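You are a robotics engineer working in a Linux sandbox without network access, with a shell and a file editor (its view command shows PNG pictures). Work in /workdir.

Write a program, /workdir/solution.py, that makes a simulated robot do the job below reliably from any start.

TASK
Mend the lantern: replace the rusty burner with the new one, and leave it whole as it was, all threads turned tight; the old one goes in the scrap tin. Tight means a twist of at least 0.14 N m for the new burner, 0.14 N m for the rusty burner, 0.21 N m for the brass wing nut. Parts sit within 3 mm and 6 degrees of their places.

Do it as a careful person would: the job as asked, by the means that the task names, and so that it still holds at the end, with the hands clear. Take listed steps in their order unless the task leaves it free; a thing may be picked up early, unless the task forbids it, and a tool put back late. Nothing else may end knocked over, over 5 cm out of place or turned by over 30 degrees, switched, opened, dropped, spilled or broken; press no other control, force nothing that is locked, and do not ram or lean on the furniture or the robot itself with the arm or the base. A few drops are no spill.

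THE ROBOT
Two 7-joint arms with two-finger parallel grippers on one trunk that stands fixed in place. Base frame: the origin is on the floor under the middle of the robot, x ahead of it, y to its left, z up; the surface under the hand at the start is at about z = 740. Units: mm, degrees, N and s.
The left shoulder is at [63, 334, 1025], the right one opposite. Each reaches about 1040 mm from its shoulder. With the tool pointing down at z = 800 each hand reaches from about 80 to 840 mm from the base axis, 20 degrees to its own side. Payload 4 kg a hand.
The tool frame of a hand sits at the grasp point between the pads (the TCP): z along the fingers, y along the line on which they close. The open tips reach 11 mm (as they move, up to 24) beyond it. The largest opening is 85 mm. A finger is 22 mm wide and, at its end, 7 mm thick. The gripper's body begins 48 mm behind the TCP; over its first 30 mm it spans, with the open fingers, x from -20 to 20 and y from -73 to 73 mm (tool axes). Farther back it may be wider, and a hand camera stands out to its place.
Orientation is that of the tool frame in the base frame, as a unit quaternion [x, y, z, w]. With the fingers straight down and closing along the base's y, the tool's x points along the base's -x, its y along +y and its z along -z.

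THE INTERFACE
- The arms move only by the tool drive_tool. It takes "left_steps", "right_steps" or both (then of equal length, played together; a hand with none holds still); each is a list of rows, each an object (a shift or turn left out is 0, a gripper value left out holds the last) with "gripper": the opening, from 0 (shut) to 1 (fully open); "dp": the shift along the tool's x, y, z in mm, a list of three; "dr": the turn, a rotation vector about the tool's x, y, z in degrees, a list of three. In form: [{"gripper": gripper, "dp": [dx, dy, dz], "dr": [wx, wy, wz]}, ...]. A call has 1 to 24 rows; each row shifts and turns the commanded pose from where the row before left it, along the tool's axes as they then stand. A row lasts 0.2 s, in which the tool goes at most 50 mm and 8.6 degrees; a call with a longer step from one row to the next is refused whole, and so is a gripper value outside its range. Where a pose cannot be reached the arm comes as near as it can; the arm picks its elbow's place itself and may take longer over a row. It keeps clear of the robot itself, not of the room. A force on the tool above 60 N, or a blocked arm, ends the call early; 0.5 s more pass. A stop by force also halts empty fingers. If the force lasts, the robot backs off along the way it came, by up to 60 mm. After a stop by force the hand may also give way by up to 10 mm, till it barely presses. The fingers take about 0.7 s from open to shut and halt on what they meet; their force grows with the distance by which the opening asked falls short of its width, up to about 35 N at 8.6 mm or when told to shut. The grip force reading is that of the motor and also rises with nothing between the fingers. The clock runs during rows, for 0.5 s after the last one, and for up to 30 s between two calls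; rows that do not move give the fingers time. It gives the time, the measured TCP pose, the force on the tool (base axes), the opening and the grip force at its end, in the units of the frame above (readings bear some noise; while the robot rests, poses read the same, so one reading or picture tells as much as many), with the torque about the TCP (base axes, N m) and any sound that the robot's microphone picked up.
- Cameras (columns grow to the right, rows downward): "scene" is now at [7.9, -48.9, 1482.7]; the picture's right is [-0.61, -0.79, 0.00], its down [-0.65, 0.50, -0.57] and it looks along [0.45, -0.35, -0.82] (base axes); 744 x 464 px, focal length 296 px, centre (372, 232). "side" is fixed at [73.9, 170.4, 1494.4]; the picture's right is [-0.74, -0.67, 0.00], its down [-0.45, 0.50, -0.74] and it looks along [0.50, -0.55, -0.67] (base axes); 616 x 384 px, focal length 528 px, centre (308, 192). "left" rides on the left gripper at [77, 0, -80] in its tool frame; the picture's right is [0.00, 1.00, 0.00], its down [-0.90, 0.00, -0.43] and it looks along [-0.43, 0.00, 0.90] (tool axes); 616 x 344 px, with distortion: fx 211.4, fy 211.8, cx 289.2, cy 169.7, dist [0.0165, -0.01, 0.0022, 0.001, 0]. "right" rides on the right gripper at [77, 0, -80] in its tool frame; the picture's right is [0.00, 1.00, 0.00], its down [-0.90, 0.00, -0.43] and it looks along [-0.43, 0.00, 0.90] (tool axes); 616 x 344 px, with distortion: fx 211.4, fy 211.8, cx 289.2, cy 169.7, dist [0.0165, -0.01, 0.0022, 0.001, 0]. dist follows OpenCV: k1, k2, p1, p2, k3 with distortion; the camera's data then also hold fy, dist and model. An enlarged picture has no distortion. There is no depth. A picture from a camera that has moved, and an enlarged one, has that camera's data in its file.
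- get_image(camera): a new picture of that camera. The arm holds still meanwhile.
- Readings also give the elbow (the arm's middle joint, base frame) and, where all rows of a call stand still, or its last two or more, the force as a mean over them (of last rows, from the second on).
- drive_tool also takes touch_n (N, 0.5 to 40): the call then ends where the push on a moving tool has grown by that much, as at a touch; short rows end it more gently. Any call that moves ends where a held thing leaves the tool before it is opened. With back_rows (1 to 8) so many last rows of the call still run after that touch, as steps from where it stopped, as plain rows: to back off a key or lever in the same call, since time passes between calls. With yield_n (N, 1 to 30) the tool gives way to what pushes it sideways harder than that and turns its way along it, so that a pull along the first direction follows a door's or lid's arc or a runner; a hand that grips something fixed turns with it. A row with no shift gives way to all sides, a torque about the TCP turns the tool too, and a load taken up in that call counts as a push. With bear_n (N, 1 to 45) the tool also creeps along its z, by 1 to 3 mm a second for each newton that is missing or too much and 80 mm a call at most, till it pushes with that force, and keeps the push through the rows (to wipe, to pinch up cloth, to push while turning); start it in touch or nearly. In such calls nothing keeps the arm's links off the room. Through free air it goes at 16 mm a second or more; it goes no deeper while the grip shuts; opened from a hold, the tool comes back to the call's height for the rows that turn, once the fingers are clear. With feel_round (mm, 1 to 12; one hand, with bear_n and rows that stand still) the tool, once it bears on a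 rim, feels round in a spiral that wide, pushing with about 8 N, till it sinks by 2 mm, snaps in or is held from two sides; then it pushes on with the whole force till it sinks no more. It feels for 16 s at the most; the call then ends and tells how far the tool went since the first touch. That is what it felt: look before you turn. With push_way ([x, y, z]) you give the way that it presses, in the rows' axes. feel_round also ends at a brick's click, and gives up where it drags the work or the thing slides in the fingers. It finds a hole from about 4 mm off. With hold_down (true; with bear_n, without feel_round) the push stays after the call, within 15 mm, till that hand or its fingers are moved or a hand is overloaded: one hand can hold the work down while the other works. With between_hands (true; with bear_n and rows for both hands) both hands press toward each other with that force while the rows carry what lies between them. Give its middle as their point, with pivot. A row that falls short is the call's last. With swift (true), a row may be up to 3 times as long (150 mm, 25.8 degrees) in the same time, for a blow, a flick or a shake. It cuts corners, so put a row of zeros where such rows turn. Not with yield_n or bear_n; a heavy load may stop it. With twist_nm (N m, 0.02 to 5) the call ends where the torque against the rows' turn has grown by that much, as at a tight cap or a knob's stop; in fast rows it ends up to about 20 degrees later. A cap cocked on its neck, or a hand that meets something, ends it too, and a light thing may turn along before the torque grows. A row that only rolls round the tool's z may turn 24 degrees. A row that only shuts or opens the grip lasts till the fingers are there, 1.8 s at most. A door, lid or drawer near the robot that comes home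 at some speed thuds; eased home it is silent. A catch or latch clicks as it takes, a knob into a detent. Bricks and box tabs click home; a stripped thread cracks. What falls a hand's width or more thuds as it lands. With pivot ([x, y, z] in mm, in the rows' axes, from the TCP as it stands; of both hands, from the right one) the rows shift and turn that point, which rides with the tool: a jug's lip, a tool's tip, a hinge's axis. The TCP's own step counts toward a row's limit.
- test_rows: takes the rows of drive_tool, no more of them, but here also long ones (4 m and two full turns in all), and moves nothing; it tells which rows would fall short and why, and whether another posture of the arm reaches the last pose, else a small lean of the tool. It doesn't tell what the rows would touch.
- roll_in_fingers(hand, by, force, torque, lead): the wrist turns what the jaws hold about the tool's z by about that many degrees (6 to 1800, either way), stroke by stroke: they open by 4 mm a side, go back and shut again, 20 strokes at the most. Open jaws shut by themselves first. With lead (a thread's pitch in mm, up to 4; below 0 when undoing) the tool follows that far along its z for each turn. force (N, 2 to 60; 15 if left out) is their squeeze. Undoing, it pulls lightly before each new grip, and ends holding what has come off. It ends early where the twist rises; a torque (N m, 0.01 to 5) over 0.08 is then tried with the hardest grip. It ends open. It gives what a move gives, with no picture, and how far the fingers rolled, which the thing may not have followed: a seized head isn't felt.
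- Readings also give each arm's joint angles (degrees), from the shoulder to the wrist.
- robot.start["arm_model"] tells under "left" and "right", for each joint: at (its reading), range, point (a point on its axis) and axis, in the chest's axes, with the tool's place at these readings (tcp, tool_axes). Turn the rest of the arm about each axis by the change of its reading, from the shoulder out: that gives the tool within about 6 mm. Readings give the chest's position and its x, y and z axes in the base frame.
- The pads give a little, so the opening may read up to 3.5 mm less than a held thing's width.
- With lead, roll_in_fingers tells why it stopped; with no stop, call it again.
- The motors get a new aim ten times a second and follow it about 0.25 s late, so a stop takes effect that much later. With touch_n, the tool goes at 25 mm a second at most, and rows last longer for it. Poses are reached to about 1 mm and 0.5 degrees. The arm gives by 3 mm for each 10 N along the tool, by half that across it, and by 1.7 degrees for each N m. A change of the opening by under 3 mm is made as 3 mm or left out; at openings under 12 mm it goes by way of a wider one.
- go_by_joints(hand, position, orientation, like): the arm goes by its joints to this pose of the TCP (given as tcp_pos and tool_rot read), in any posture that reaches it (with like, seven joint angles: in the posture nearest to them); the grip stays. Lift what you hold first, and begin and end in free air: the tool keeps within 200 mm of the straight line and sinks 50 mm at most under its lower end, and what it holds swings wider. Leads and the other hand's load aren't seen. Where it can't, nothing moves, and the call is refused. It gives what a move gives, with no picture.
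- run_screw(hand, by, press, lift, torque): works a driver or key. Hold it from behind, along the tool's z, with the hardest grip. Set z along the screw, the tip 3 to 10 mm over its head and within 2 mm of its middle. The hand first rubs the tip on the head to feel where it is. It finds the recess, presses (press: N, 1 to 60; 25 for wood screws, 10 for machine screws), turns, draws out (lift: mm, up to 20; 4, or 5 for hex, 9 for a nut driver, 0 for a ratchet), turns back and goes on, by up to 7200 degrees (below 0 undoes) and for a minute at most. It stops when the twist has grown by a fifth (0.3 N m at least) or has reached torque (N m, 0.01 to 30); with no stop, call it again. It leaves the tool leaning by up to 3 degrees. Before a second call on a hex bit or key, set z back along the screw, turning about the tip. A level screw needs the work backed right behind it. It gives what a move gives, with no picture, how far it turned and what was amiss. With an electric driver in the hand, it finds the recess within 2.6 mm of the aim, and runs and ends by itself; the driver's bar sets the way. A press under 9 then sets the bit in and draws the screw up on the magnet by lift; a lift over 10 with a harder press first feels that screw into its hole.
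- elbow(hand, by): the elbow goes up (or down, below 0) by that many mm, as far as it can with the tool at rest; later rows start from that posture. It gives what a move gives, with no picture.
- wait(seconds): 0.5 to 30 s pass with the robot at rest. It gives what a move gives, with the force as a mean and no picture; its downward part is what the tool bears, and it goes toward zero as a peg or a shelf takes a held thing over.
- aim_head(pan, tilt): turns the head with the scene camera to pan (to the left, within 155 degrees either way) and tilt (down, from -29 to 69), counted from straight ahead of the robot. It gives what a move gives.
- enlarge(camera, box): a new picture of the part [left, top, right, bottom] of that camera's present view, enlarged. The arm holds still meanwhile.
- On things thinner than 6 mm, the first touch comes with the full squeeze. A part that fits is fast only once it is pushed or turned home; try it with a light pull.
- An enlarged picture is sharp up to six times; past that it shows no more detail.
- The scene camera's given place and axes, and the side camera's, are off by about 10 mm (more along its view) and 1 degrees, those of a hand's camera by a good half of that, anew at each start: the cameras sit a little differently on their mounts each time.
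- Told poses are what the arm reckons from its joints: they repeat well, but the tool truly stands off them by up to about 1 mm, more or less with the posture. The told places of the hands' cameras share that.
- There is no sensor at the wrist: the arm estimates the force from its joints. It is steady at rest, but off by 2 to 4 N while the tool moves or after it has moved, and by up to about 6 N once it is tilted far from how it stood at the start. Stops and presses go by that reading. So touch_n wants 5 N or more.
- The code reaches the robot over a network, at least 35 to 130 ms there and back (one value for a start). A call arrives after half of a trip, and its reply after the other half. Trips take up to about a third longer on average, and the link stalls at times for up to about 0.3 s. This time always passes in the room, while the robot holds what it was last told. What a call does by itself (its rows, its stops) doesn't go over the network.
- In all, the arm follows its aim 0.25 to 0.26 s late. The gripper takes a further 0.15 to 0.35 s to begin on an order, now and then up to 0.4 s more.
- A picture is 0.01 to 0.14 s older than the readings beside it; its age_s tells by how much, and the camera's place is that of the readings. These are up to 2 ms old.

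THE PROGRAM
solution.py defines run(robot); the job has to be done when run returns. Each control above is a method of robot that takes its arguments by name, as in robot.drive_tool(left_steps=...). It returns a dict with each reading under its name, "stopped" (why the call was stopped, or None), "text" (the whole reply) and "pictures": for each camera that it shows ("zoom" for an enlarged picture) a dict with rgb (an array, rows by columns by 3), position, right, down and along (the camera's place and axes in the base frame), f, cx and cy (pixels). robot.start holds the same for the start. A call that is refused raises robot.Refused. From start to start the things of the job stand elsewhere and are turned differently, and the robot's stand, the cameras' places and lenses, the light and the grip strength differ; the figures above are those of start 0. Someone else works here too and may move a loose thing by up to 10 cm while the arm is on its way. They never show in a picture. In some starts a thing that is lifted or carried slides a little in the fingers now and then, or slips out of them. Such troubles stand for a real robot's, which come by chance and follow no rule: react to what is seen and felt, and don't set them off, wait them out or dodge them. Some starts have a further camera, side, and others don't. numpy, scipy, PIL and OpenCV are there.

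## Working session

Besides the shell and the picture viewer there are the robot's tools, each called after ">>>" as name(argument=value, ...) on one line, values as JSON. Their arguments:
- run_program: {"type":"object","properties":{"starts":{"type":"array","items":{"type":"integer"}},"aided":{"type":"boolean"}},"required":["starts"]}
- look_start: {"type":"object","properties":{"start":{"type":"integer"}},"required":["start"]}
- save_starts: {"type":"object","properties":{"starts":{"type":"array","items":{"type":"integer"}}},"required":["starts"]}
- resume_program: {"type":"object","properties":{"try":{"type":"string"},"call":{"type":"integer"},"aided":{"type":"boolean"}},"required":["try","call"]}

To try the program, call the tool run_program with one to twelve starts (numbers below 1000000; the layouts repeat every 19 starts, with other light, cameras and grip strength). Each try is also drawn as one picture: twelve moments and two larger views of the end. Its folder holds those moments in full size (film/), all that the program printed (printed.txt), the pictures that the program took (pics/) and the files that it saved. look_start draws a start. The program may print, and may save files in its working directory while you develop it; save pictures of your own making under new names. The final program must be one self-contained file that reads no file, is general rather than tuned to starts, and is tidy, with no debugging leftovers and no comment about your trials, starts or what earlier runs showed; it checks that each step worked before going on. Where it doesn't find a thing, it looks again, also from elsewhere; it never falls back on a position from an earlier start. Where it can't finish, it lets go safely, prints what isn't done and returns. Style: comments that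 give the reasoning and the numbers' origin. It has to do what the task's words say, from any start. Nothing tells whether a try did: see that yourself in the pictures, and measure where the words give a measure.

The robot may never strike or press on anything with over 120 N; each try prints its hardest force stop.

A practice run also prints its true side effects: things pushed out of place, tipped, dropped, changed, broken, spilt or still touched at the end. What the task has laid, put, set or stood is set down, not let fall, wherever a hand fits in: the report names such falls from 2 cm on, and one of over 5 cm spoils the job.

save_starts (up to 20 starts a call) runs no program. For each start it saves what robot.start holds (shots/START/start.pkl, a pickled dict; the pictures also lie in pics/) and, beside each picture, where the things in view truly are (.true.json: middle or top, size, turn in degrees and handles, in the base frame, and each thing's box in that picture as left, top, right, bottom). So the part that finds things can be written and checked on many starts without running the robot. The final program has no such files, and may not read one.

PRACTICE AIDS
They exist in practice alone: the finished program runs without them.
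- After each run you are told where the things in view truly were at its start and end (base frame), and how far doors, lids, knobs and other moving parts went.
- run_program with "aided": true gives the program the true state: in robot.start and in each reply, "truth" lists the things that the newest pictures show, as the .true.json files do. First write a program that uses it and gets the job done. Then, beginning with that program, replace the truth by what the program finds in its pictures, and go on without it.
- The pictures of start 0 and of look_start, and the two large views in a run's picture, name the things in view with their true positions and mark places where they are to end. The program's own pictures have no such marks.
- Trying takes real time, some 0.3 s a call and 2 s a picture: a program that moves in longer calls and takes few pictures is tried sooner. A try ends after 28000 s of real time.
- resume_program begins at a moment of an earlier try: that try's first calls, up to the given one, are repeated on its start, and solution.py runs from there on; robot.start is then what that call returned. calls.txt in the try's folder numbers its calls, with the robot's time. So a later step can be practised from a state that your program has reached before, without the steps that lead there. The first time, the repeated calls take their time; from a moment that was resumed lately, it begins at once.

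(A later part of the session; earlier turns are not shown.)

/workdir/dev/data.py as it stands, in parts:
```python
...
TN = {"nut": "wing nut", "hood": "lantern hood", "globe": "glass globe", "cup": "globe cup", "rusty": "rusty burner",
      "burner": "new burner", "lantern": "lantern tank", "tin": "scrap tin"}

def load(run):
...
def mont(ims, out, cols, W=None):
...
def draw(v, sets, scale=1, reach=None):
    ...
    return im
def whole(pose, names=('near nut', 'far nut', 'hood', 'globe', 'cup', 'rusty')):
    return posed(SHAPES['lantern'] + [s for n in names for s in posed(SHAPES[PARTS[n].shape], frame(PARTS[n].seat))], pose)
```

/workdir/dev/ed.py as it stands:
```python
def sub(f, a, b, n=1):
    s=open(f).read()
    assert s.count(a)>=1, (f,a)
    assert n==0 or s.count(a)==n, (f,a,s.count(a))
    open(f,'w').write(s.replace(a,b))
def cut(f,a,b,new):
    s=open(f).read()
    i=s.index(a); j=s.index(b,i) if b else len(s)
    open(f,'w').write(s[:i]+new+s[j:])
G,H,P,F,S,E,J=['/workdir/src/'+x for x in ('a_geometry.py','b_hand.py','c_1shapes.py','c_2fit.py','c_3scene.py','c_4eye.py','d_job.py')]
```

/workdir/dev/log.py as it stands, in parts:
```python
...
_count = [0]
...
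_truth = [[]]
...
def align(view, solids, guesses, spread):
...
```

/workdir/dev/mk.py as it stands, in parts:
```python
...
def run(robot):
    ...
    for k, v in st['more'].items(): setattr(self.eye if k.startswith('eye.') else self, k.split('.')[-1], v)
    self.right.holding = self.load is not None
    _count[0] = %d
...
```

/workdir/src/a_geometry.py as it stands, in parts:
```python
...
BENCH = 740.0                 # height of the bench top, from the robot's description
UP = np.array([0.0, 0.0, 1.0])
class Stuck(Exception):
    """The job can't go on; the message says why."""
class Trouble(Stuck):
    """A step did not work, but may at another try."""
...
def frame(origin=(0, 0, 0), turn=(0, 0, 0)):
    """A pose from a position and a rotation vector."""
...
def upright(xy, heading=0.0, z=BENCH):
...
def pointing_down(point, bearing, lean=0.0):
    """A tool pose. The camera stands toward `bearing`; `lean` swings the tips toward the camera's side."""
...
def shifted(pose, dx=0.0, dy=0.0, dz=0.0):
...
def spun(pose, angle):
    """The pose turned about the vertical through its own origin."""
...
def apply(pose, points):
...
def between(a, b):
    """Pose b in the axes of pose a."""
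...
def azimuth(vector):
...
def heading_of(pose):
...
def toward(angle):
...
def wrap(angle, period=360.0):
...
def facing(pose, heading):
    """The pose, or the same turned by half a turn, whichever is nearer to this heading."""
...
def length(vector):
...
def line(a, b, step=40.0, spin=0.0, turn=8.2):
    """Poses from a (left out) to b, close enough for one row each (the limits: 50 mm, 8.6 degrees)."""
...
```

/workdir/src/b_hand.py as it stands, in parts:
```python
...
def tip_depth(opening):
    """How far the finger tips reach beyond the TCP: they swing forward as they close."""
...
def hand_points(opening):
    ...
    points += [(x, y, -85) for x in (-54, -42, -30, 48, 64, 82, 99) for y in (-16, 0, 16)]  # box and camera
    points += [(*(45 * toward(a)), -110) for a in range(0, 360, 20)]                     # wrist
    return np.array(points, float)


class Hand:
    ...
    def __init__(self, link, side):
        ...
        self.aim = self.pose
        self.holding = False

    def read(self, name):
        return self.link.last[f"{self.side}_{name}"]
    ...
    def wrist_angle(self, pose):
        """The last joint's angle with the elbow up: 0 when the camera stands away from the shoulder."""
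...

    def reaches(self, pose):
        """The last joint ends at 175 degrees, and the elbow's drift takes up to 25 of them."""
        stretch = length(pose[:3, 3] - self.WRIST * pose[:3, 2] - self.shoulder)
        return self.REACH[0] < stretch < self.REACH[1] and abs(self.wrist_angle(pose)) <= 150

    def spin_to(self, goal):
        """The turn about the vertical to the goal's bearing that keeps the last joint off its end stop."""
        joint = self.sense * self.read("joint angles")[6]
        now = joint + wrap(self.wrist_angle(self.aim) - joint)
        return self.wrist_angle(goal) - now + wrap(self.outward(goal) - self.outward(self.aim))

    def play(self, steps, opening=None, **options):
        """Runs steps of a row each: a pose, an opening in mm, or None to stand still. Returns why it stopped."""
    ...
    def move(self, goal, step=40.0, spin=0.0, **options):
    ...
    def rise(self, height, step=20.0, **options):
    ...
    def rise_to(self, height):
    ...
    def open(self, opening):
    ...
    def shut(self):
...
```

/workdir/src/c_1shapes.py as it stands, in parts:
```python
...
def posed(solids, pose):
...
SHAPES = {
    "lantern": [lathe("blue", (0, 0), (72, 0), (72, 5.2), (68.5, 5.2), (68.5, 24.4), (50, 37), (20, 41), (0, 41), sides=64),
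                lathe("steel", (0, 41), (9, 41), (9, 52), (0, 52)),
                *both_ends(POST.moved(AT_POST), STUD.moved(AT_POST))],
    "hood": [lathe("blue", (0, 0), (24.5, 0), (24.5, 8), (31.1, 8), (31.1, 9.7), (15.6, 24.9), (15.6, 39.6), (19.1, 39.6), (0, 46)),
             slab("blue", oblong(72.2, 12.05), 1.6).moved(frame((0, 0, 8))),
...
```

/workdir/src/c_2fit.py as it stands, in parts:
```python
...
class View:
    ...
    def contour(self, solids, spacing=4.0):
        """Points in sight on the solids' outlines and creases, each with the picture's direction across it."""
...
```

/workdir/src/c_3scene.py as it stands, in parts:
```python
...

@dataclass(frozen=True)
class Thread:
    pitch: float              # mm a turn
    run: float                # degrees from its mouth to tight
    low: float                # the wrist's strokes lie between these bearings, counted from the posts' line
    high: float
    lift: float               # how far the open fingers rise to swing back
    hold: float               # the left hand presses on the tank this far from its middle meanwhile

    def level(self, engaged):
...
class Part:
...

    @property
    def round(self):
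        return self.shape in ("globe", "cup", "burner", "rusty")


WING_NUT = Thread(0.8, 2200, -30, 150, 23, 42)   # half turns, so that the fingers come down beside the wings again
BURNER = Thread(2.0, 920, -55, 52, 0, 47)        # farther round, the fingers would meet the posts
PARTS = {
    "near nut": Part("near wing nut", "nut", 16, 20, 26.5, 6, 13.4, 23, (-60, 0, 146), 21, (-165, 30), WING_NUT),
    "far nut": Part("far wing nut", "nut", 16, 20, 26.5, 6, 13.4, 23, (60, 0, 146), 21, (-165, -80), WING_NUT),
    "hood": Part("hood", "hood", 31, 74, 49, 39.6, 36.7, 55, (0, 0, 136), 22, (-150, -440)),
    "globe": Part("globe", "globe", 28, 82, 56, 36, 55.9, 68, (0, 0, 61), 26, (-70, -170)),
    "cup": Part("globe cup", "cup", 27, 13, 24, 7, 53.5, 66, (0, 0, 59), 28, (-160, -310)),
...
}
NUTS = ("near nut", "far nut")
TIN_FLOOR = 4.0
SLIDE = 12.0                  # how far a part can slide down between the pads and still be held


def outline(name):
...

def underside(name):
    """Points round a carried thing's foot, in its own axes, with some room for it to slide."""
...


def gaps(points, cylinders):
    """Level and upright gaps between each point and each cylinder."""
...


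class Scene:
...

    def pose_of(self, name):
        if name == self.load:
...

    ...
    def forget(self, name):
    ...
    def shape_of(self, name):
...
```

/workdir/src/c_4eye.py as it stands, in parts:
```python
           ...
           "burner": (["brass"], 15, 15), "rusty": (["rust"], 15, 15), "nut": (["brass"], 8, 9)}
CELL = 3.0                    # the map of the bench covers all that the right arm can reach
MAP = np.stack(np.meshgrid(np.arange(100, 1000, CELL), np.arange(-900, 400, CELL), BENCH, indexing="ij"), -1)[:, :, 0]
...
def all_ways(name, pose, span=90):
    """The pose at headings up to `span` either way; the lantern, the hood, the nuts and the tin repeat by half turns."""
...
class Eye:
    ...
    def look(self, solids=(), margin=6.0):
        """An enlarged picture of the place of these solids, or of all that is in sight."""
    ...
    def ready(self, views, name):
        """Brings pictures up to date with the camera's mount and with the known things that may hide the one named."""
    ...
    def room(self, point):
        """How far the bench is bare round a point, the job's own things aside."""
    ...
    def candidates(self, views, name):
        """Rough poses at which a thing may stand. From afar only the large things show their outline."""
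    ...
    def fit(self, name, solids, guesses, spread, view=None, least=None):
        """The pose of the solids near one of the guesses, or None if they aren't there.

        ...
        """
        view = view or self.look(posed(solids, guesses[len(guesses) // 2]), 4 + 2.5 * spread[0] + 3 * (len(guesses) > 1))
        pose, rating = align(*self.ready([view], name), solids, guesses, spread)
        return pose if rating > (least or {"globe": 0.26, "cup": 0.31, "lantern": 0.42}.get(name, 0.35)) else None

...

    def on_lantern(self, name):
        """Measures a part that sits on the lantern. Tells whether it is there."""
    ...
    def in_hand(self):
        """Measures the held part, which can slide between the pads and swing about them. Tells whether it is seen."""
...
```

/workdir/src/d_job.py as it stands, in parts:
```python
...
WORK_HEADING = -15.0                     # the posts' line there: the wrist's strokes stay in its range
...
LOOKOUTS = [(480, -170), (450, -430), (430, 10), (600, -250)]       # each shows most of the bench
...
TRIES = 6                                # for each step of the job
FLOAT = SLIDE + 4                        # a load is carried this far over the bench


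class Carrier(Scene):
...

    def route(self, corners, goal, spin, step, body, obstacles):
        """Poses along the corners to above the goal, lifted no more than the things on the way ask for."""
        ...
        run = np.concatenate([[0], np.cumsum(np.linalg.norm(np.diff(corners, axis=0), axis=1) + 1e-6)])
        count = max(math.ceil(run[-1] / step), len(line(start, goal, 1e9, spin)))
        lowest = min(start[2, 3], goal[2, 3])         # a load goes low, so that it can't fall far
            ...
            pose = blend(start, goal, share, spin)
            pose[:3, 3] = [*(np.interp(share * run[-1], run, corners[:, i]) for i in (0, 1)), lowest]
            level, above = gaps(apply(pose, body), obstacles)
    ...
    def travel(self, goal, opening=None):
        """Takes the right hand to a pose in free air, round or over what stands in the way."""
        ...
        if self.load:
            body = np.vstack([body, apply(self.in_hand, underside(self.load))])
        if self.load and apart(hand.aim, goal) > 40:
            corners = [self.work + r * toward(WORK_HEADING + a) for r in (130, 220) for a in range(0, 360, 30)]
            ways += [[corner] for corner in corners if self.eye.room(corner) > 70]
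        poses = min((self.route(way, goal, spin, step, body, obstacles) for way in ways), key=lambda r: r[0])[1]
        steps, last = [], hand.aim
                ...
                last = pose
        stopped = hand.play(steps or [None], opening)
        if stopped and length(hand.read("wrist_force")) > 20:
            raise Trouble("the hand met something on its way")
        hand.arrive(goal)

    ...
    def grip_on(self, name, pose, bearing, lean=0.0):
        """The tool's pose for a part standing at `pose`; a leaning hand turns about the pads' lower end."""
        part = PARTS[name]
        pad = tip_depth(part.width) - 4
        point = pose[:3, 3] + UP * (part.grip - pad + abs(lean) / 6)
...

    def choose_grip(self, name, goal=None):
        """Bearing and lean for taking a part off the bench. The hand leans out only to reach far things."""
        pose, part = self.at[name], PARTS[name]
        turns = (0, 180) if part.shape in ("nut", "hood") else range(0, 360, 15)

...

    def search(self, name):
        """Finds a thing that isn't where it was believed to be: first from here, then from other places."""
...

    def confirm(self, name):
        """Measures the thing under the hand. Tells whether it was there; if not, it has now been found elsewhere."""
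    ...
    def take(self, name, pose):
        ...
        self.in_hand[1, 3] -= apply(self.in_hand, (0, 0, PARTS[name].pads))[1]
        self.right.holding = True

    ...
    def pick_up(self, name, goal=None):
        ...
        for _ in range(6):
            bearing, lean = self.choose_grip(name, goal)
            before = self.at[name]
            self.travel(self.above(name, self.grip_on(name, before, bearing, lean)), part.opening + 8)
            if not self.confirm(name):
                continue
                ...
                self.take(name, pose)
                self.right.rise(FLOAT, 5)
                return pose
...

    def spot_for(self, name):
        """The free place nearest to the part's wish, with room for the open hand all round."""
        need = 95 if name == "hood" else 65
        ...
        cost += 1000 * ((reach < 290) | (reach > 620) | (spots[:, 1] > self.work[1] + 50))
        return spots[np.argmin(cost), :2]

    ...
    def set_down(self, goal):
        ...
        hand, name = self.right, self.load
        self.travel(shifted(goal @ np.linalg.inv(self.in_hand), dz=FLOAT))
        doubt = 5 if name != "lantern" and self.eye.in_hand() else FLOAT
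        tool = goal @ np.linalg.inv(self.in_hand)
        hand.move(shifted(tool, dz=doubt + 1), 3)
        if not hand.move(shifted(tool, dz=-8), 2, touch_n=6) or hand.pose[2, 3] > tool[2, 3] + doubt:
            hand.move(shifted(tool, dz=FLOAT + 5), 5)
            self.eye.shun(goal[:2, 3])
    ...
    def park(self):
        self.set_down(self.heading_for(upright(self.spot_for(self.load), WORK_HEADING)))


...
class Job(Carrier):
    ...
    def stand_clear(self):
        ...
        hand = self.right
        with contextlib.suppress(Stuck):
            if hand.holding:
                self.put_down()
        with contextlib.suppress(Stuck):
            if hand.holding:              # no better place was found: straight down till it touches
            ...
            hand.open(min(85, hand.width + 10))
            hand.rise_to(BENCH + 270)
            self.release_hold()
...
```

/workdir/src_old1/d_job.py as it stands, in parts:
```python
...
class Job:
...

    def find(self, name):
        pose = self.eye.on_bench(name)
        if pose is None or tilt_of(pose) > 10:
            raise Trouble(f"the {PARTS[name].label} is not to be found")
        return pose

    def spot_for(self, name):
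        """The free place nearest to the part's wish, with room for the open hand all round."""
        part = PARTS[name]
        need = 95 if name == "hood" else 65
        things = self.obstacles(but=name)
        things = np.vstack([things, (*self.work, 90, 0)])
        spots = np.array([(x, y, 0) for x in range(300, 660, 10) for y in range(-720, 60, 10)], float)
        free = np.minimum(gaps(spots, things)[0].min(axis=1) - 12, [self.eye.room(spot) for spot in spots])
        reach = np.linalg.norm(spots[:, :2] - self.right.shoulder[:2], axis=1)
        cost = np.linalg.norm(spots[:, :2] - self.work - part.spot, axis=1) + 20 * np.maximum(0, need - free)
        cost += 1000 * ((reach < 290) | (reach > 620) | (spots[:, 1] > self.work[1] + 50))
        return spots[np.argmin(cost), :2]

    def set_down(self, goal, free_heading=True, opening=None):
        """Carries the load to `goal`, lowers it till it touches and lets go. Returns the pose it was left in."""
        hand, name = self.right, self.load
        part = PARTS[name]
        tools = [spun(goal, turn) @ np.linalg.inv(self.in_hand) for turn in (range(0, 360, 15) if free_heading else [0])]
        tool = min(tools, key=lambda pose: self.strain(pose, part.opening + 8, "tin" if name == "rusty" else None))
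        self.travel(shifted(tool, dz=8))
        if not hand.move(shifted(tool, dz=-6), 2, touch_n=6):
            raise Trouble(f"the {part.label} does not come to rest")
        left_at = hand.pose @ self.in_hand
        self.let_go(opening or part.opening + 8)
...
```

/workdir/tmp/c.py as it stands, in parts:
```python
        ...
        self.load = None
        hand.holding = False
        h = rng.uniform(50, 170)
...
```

View /workdir/tmp/m.png

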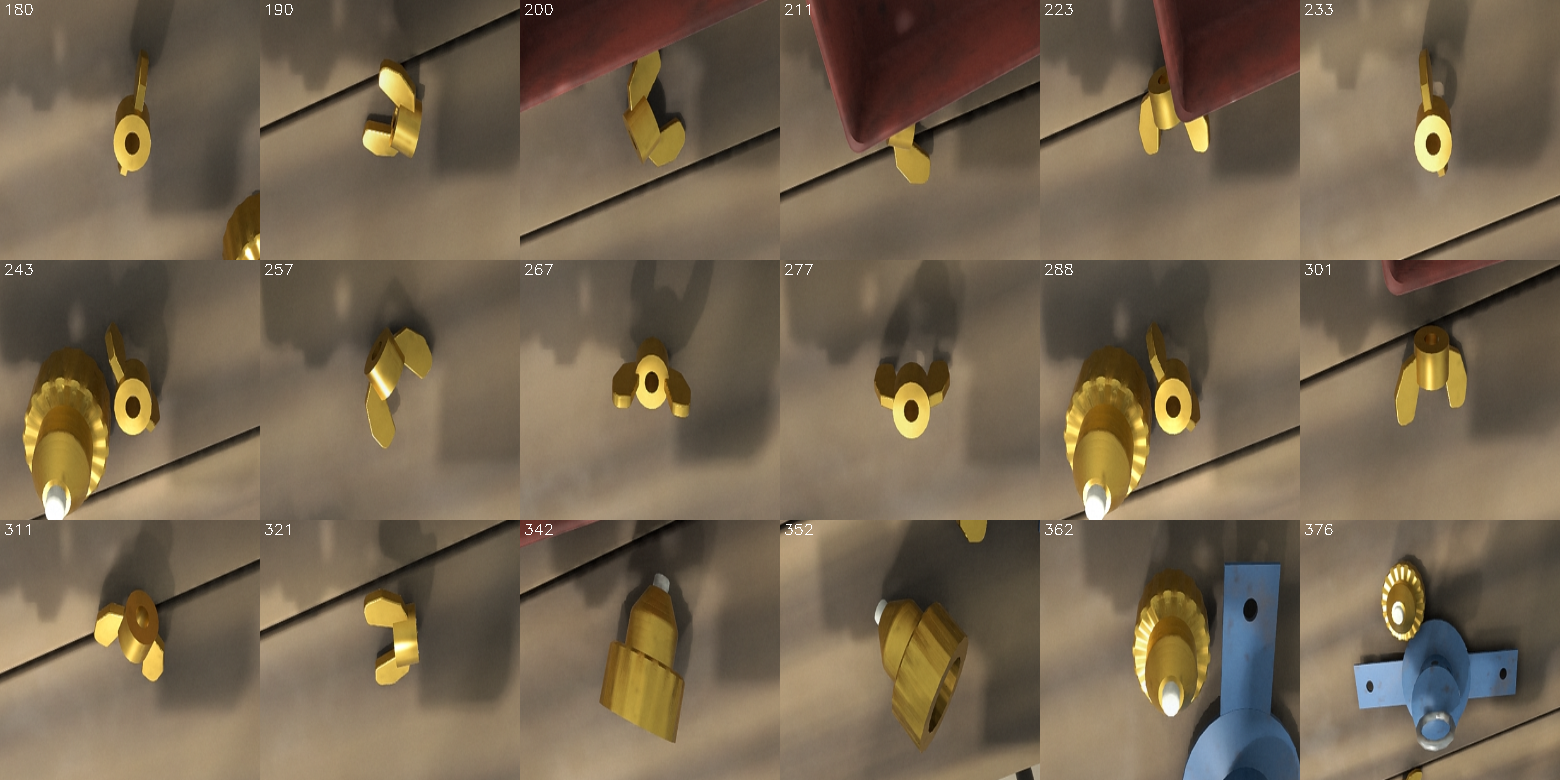

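```bash
cd /workdir && rm -rf src_old3 && cp -r src src_old3 && cat > tmp/e1.py <<'EOF'
import sys; sys.path.insert(0,'dev')
from ed import *
# ---- hand
sub(H, '''    points += [(*(45 * toward(a)), -110) for a in range(0, 360, 20)]                     # wrist
''', '''    points += [(*(r * toward(a)), z) for r, z in ((45, -110), (50, -155), (55, -200), (60, -250), (70, -310))
               for a in range(0, 360, 30)]                                               # wrist
''')
sub(H, '''        self.holding = False

    def read''', '''        self.holding = 0.0    # the grip's width while it carries something

    def read''')
cut(H, '    def reaches(self, pose):', '    def spin_to', '''    def reaches(self, pose):
        """The last joint ends at 175 degrees, and the elbow's drift takes up to 25 of them; the one before ends at 117."""
        arm = pose[:3, 3] - self.WRIST * pose[:3, 2] - self.shoulder
        stretch = length(arm)
        if not self.REACH[0] < stretch < self.REACH[1]:
            return False
        dip = math.acos((stretch ** 2 + 314 ** 2 - 420 ** 2) / (2 * stretch * 314)) - math.asin(arm[2] / stretch)
        forearm = np.append(math.cos(dip) * toward(azimuth(arm)), -math.sin(dip))
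        return abs(self.wrist_angle(pose)) <= 150 and forearm @ pose[:3, 2] > math.cos(math.radians(112))

''')
sub(H, '''                self.holding = False
                raise Trouble("the part slipped out of the fingers")
''', '''                self.holding = 0.0
                raise Trouble("the part slipped out of the fingers")
            if self.holding and abs(self.width - self.holding) > 2.5:
                self.holding = self.width
                raise Trouble("the part has slid a long way in the fingers")
''')
sub(H, '''        self.holding = False
        self.play([opening])''', '''        self.holding = 0.0
        self.play([opening])''')
sub(J, 'hand.holding = False', 'hand.holding = 0.0', 0)
sub(J, 'self.right.holding = True', 'self.right.holding = self.right.width')
# ---- scene
sub(S, '''NUTS = ("near nut", "far nut")
''', '''NUTS = ("near nut", "far nut")
FALLS = {"nut": Fall([(180, 0), (117, 0), (90, 20), (90, -20)], 14.3, 29),
         "burner": Fall([(121, 0), (90, 0)], 7, 34), "rusty": Fall([(121, 0), (90, 0)], 7, 34),
         "hood": Fall([(114, 10), (114, -10)], 39.6, 37), "globe": Fall([(96, 0)], 36, 56), "cup": Fall([(180, 0)], 10, 54)}
''')
sub(S, '''WING_NUT = Thread(''', '''@dataclass(frozen=True)
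class Fall:
    """How a shape can lie on the bench when it has toppled, and where it is pinched to stand it up."""
    rests: list               # tilt about its x, and roll about its own axis: the sides of its hull that it is steady on
    pinch: float              # from its foot
    width: float              # along its x, there


WING_NUT = Thread(''')
cut(S, 'def underside(name):', 'def gaps', '''def corners(name):
    """Points all over a thing, in its own axes."""
    return np.unique(np.vstack([solid.grid.reshape(-1, 3) for solid in SHAPES[PARTS[name].shape]]).round(1), axis=0)


def lying(name, tilt, roll):
    """A thing's pose over the middle of the patch of bench that it covers."""
    turn = frame(turn=(tilt, 0, 0)) @ frame(turn=(0, 0, roll))
    points = apply(turn, corners(name))
    low, high = points.min(axis=0), points.max(axis=0)
    return shifted(turn, *-(low + high)[:2] / 2, -low[2])


''')
sub(S, '''    def pose_of(self, name):''', '''    @property
    def sag(self):
        """How far the load may hang below where it is believed to be. A narrower grip has caught it again higher up."""
        part = PARTS[self.load]
        return SLIDE + (part.height - part.pads) * (part.width - self.right.width > 2.5)

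    def pose_of(self, name):''')
sub(S, 'SLIDE = 12.0                  # how far a part can slide down between the pads and still be held',
       'SLIDE = 12.0                  # how far a part can slide down between the pads with the grip reading the same')
# ---- eye
sub(E, '''    def on_lantern(self, name):''', '''    def at_rest(self, name, place):
        """The place and the rest of a thing that stands or lies at about this place, or None if it isn't there."""
        part, shape = PARTS[name], self.scene.shape_of(name)
        rests = FALLS[part.shape].rests if part.shape in FALLS else []
        view = self.ready([self.look(posed(shape, place), 20 + part.height / 3 * bool(rests))], name)[0]
        pose, rating = align(view, shape, all_ways(name, place), (6, 6, 0, 0, 0, 0 if part.round else 3))
        fits = [(rating + 0.03, pose, (0, 0))]        # in doubt it stands
        for rest in rests:
            guesses = [spun(place, turn) for turn in range(0, 360, 10)]
            pose, rating = align(view, posed(shape, lying(name, *rest)), guesses, (6, 6, 0, 0, 0, 3))
            fits.append((rating, pose, rest))
        rating, pose, rest = max(fits, key=lambda fit: fit[0])
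        return (pose, rest) if rating > LEAST.get(name, 0.35) + 0.03 else None

    def on_lantern(self, name):''')
cut(E, '''        """The pose of the solids near one''', '''        view = view or''', '''        """The pose of the solids near one of the guesses, or None if they aren't there."""
''')
sub(E, '''(least or {"globe": 0.26, "cup": 0.31, "lantern": 0.42}.get(name, 0.35))''', '(least or LEAST.get(name, 0.35))')
sub(E, '''CELL = 3.0 ''', '''# An outline in its true place rates 0.45 or more and 0.3 at most beside it, so 0.35 tells which; but for these.
LEAST = {"globe": 0.26, "cup": 0.31, "lantern": 0.42}
CELL = 3.0 ''')
# ---- job
sub(J, '''            body = np.vstack([body, apply(self.in_hand, underside(self.load))])
''', '''            body = np.vstack([body, apply(self.in_hand, corners(self.load)[::3]) + (0, 0, self.sag - SLIDE / 2)])
''')
sub(J, '''            corners = [self.work + r * toward(WORK_HEADING + a) for r in (130, 220) for a in range(0, 360, 30)]
            ways += [[corner] for corner in corners if self.eye.room(corner) > 70]
''', '''            bends = [self.work + r * toward(WORK_HEADING + a) for r in (130, 220) for a in range(0, 360, 30)]
            ways += [[bend] for bend in bends if self.eye.room(bend) > 70]
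''')
cut(J, '    def route(self, corners', '        count = max', '''    def route(self, bends, goal, spin, step, body, obstacles):
        """Poses by way of the bends to above the goal, lifted no more than the things on the way ask for."""
        start = self.right.aim
        path = np.array([start[:2, 3], *bends, goal[:2, 3]])
        run = np.concatenate([[0], np.cumsum(np.linalg.norm(np.diff(path, axis=0), axis=1) + 1e-6)])
''')
sub(J, 'run, corners[:, i])', 'run, path[:, i])')
sub(J, '''        stopped = hand.play(steps or [None], opening)
        if stopped and length(hand.read("wrist_force")) > 20:
            raise Trouble("the hand met something on its way")
''', '''        legs = [steps or [None]]
        high = [i for i, pose in enumerate(steps) if pose[2, 3] > goal[2, 3] + 25]
        if self.load and high:            # a halt before the load comes down: the grip tells whether it has slid
            legs = [steps[:high[-1] + 1], steps[high[-1] + 1:]]
        if any(hand.play(leg, opening) for leg in legs) and length(hand.read("wrist_force")) > 20:
            raise Trouble("the hand met something on its way")
''')
sub(J, '''        self.travel(shifted(goal @ np.linalg.inv(self.in_hand), dz=FLOAT))
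        doubt = 5 if name != "lantern" and self.eye.in_hand() else FLOAT
''', '''        self.travel(shifted(goal @ np.linalg.inv(self.in_hand), dz=self.sag + 4))
        doubt = 5 if name != "lantern" and self.sag == SLIDE and self.eye.in_hand() else self.sag + 4
''')
sub(J, "hand.move(shifted(tool, dz=FLOAT + 5), 5)", "hand.move(shifted(tool, dz=self.sag + 9), 5)")
sub(J, "self.right.rise(FLOAT, 5)", "self.right.rise(SLIDE + 4, 5)")
sub(J, '''FLOAT = SLIDE + 4                        # a load is carried this far over the bench
''', '''LEANS = (58, -38)                        # any farther, the gripper's box or its camera would near the bench
''')
cut(J, '    def search(self, name):', '    def confirm', '''    def find(self, name):
        """Looks for a thing first from here, then from other places. Returns its place and how it rests there."""
        self.right.rise_to(BENCH + 200)
        self.right.open(85)
        for lookout in (None, *LOOKOUTS):
            views = [self.eye.look()] if lookout is None else self.look_round(lookout)
            for pose in self.eye.candidates(views, name):
                with contextlib.suppress(Trouble):    # a patch that can't be reached is passed over
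                    grip = self.grip_on(name, pose, *self.choose_grip(name, pose))
                    self.travel(shifted(self.above(name, grip), dz=20))
                    found = self.eye.at_rest(name, pose)
                    if found:
                        return found
        raise Stuck(f"the {PARTS[name].label} is not to be found")

    def search(self, name):
        """Finds a thing that isn't where it was believed to be, and stands it up if it has toppled."""
        heading = heading_of(self.at.get(name, np.eye(4)))
        self.forget(name)
        for _ in range(8):
            place, rest = self.find(name)
            if not rest[0]:
                self.at[name] = facing(place, heading)
                return
            with contextlib.suppress(Trouble):
                self.turn_over(name, place, rest)
        raise Stuck(f"the {PARTS[name].label} can't be stood up")

''')
sub(J, '''    def choose_grip(self, name, goal=None):''', '''    def choose_grip(self, name, pose, goal=None):''')
sub(J, '''        pose, part = self.at[name], PARTS[name]
        turns = (0, 180)''', '''        part = PARTS[name]
        turns = (0, 180)''')
sub(J, '''            bearing, lean = self.choose_grip(name, goal)
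            before = self.at[name]
''', '''            before = self.at[name]
            bearing, lean = self.choose_grip(name, before, goal)
''')
sub(J, '''    def spot_for(self, name):
        """The free place nearest to the part's wish, with room for the open hand all round."""''',
'''    def spots_for(self, name):
        """Free places with room for the open hand all round, those nearest to the part's wish first."""''')
sub(J, "return spots[np.argmin(cost), :2]", "return spots[np.argsort(cost), :2]")
sub(J, '''upright(self.spot_for(self.load), WORK_HEADING)))
''', '''upright(self.spots_for(self.load)[0], WORK_HEADING)))

    # ------------------------------------------------------------ toppled parts

    def pinch(self, name, place, rest, turn=90, lean=LEANS[0]):
        """The tool's pose for a lying part, with the pads' lowest edge or corner right under the pinched point."""
        fall = FALLS[PARTS[name].shape]
        point = apply(place @ lying(name, *rest), (0, 0, fall.pinch)) if turn % 180 == 90 else place[:3, 3] + 10 * UP
        point[2] = max(point[2] - 14, BENCH + 0.5)
        return pointing_down(point, heading_of(place) + turn, lean) @ frame((11 * (lean > 0), 0, -tip_depth(fall.width)))

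    def lay_down(self):
        """Lowers the load, however it is held, straight down till it touches, and lets go."""
        hand = self.right
        if hand.holding:
            hand.rise(BENCH - 8 - apply(self.pose_of(self.load), corners(self.load))[:, 2].min(), 2, touch_n=6)
        self.let_go(min(85, hand.width + 16))

    def turn_over(self, name, place, rest):
        """Tips a lying part back by about a quarter turn, from one lean of the hand to the other.

        Let go near upright, it settles on its foot; one that was upside down comes to lie on its side. Where the
        leaning hand has no room, the part is only moved, as it lies, to where there is.
        """
        hand, part = self.right, PARTS[name]
        opening = FALLS[part.shape].width + 16
        ways = [(90, LEANS[0])] + [(turn, 0) for turn in range(-90, 270, 30 if part.radius < 20 else 180)]
        turn, lean = min(ways, key=lambda way: self.strain(self.pinch(name, place, rest, *way), opening)
                         + 80 * (not way[1]) + abs(wrap(way[0] - 90, 180)))
        self.travel(shifted(self.pinch(name, place, rest, turn, lean), dz=2 * part.radius + 5), opening)
        place = self.eye.fit(name, posed(SHAPES[part.shape], lying(name, *rest)), [place], (2, 2, 0, 0, 0, 2))
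        if place is None:
            raise Trouble(f"the {part.label} has rolled on")
        tool = self.pinch(name, place, rest, turn, lean)
        hand.play(line(shifted(tool, dz=2 * part.radius + 5), tool, 4), touch_n=8)
        if hand.shut() < 2:
            raise Trouble(f"no grip on the lying {part.label}")
        self.load, self.in_hand, hand.holding = name, between(hand.pose, place @ lying(name, *rest)), hand.width
        if lean:
            rest = (max(0, rest[0] - LEANS[0] + LEANS[1]), rest[1])
        held = lying(name, *rest) @ np.linalg.inv(self.in_hand)

        def cost(goal):
            return self.strain(goal @ held, opening) + (rest[0] > 45 and self.strain(self.pinch(name, goal, rest), opening))

        try:
            hand.rise(part.radius + 10, 5)
            goals = [upright(spot, heading) for spot in self.spots_for(name)[:150:10] for heading in range(0, 360, 20)]
            self.travel(shifted(min(goals, key=cost) @ held, dz=part.radius + 10))
        finally:
            self.lay_down()
''')
cut(J, '''        with contextlib.suppress(Stuck):
            if hand.holding:              # no better''', '''            hand.rise_to(BENCH + 270)''', '''        with contextlib.suppress(Stuck):
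            self.lay_down()
        with contextlib.suppress(Stuck):
''')
sub('dev/mk.py', 'self.right.holding = self.load is not None', 'self.right.holding = self.right.width * (self.load is not None)')
EOF
python tmp/e1.py && python dev/mk.py real && python - <<'EOF'
import sys,time; sys.path.insert(0,'dev')
from data import *
import types
sh=[d for d in load('runs/042_start8') if d['where']=='close']
ims=[]
for d in sh:
    v=view(d,d['mount'])
    name='near nut' if d['call']<330 else 'new' if d['call']<370 else 'hood'
    part=PARTS[name]
    c=[t for t in d['truth'] if TN[part.shape] in t['name']]
    c.sort(key=lambda t: length(np.subtract(t['centre'][:2], d['tool'][:2,3])))
    t=c[0]; place=upright(np.add(t['centre'][:2],np.random.randn(2)*4))
    v.screens += [s for tin in d['truth'] if tin['name']=='scrap tin' and 'centre' in tin for s in posed(SHAPES['tin'],upright(tin['centre'],tin['yaw']))]
    t0=time.time()
    shape=SHAPES[part.shape]
    pose,r=align(v,shape,all_ways(name,place),(6,6,0,0,0,3)); fits=[(r,pose,(0,0))]
    for rest in FALLS[part.shape].rests:
        pose,r=align(v,posed(shape,lying(name,*rest)),[spun(place,a) for a in range(0,360,10)],(6,6,0,0,0,3)); fits.append((r,pose,rest))
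    r,pose,rest=max(fits,key=lambda f:f[0])
    print(d['call'],t['tilt'],t['yaw'],'->',rest,'h%.0f'%heading_of(pose),(pose[:2,3]-t['centre'][:2]).round(1),' '.join('%.2f'%f[0] for f in fits),'%.1fs'%(time.time()-t0))
    im=draw(v,[(v.contour(posed(shape,pose@lying(name,*rest))),(255,0,0))]); h,w=im.shape[:2]
    ims.append(cv2.resize(im[h//5:h-h//5, w//5:w-w//5],(260,260)))
mont(ims,'tmp/m.png',6)
EOF
```

```text
180 180 145.0 -> (180, 0) h145 [ 0.8 -0.3] 0.24 0.62 0.18 0.18 0.19 6.4s
190 90 143.0 -> (90, -20) h144 [ 0.7 -0.4] 0.22 0.22 0.26 0.27 0.48 6.1s
200 117 12.0 -> (117, 0) h11 [0.4 1.3] 0.18 0.24 0.44 0.26 0.21 6.0s
211 98 -29.0 -> (90, -20) h-30 [ 0.9 -0.2] 0.27 0.25 0.30 0.27 0.34 2.7s
223 90 -91.0 -> (90, 20) h-91 [1.  0.1] 0.21 0.21 0.29 0.51 0.30 4.8s
233 180 -179.0 -> (180, 0) h-175 [ 0.7 -0.4] 0.27 0.53 0.25 0.21 0.19 6.8s
243 180 -154.0 -> (180, 0) h-155 [ 0.1 -0.3] 0.28 0.62 0.26 0.26 0.26 5.9s
257 90 -63.0 -> (90, -20) h-62 [ 0.2 -0.6] 0.22 0.20 0.25 0.27 0.51 6.0s
267 0 68.0 -> (0, 0) h65 [0.3 0.4] 0.49 0.27 0.26 0.23 0.24 6.8s
277 180 -104.0 -> (180, 0) h-103 [-0.7  0.4] 0.23 0.57 0.24 0.23 0.21 6.4s
288 180 -154.0 -> (180, 0) h-155 [ 0.1 -0.4] 0.25 0.65 0.27 0.23 0.26 6.3s
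301 90 74.0 -> (90, -20) h-104 [0.5 0.3] 0.26 0.26 0.26 0.35 0.51 6.8s
311 117 48.0 -> (117, 0) h-132 [ 0.7 -0.7] 0.25 0.22 0.55 0.23 0.20 6.0s
321 90 -7.0 -> (90, -20) h172 [ 0.4 -0. ] 0.24 0.22 0.23 0.31 0.49 6.8s
342 121 60.0 -> (121, 0) h55 [-2.5  2.6] 0.18 0.48 0.25 4.8s
352 121 -36.0 -> (121, 0) h139 [-2.2 -2.9] 0.22 0.50 0.21 4.6s
362 0 58.0 -> (0, 0) h-0 [ 0.  -0.5] 0.59 0.23 0.25 4.6s
376 0 -102.0 -> (0, 0) h78 [ 0.6 -0.3] 0.66 0.25 0.23 7.1s
```

View /workdir/tmp/m.png

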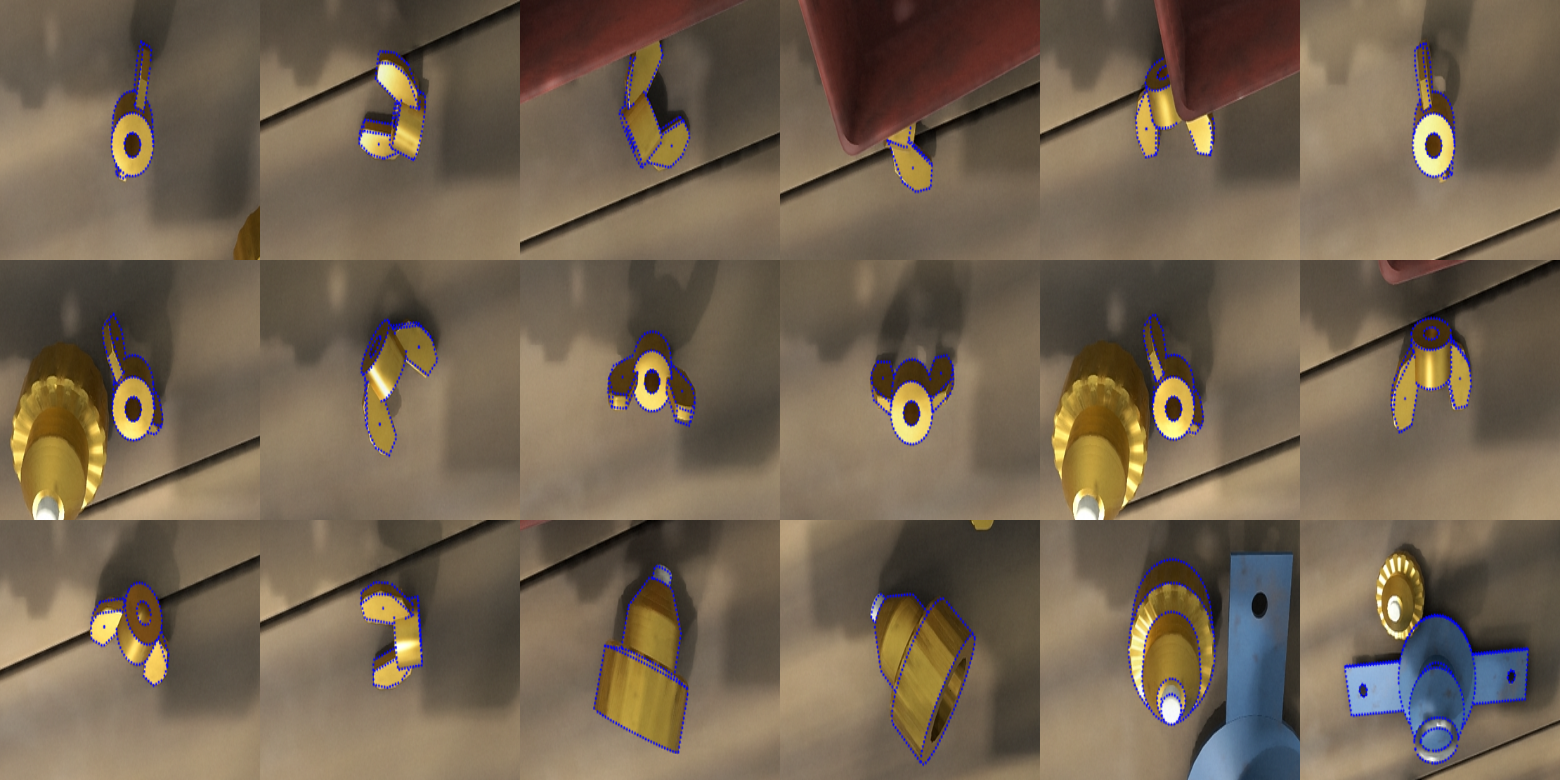

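```bash
cd /workdir && cat > tmp/c.py <<'EOF'
import os
rng = np.random.default_rng(int.from_bytes(os.urandom(4), 'little'))
def where(tn, near):
    self.eye.look()
    c = [t for t in _truth[0] if tn in t['name'] and 'centre' in t]
    c.sort(key=lambda t: length(np.subtract(t['centre'][:2], near)))
    return c[0] if c else dict(centre=None, yaw=None, tilt=None)
spot = np.array([440., -300.])
for name, tn, n in (('far nut', 'wing nut', 5), ('new', 'new burner', 2)):
    for i in range(n):
        self.pick_up(name)
        hand.rise_to(BENCH + 80)
        self.load = None
        hand.holding = 0
        h = rng.uniform(50, 150)
        start = pointing_down((*(spot + (0, 30)), BENCH + PARTS[name].grip + h), -15 if name != 'hood' else -105, rng.uniform(15, 30) * rng.choice([-1, 1]))
        self.travel(start)
        hand.play(line(start, shifted(start, 0, -60), 20), 70)
        hand.rise_to(BENCH + 200)
        t = where(tn, spot)
        c0 = _count[0]
        self.search(name)
        u = where(tn, self.at[name][:2, 3])
        print(name, t['centre'], t['yaw'], t['tilt'], '->', u['centre'], u['tilt'], 'calls', c0, _count[0])
EOF
python dev/mk.py real runs/038_start8 165 tmp/c.py
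```

```text
(no output)
```

>>> resume_program(try="038_start8", call=165, aided=true)

```text
start 8: the program ran to its end; ended at 659 s after 116 calls; force stops 0; side effects: pressed on fan with the arm or base; picture: runs/043_start8/film.png
truly, at the start (base frame, mm): lantern tank middle [516.0, -273.0, 820.0], turned -72.0 degrees; globe cup middle [516.0, -273.0, 805.0], turned -72.0 degrees; glass globe middle [516.0, -273.0, 842.0], turned -72.0 degrees; lantern hood middle [516.0, -273.0, 913.0], turned -72.0 degrees; new burner middle [676.0, -110.0, 759.0], turned 75.0 degrees; brass wing nut middle [497.0, -216.0, 896.0], turned -72.0 degrees; brass wing nut middle [535.0, -330.0, 896.0], turned -72.0 degrees; rusty burner middle [516.0, -273.0, 802.0], turned -72.0 degrees; scrap tin top [625.0, -450.0, 744.0], turned -90.0 degrees
truly, at the end (base frame, mm): lantern tank middle [542.0, -143.0, 820.0], turned -15.0 degrees; globe cup middle [542.0, -144.0, 805.0], turned -14.0 degrees; glass globe middle [542.0, -144.0, 842.0], turned -14.0 degrees; lantern hood middle [390.0, -580.0, 777.0], turned -15.0 degrees; new burner middle [380.0, -340.0, 759.0], turned 75.0 degrees; brass wing nut middle [370.0, -110.0, 750.0], turned -45.0 degrees; brass wing nut middle [505.0, -347.0, 746.0], turned -38.0 degrees; rusty burner middle [542.0, -143.0, 802.0], turned -15.0 degrees; scrap tin top [625.0, -450.0, 744.0], turned -90.0 degrees; scrap tin middle [625.0, -450.0, 757.0], turned -90.0 degrees; lantern leaflet middle [849.0, -538.0, 873.0], turned -84.0 degrees; fork bracket middle [560.0, 292.0, 802.0], turned -90.0 degrees
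! 240 the right hand does not get to its place
! 249 the right hand does not get to its place
! 258 the right hand does not get to its place
! 267 the right hand does not get to its place
! 274 the far wing nut has rolled on
! 281 the far wing nut has rolled on
! 281 the far wing nut can't be stood up
EXC Stuck("the far wing nut can't be stood up") at call 281
```

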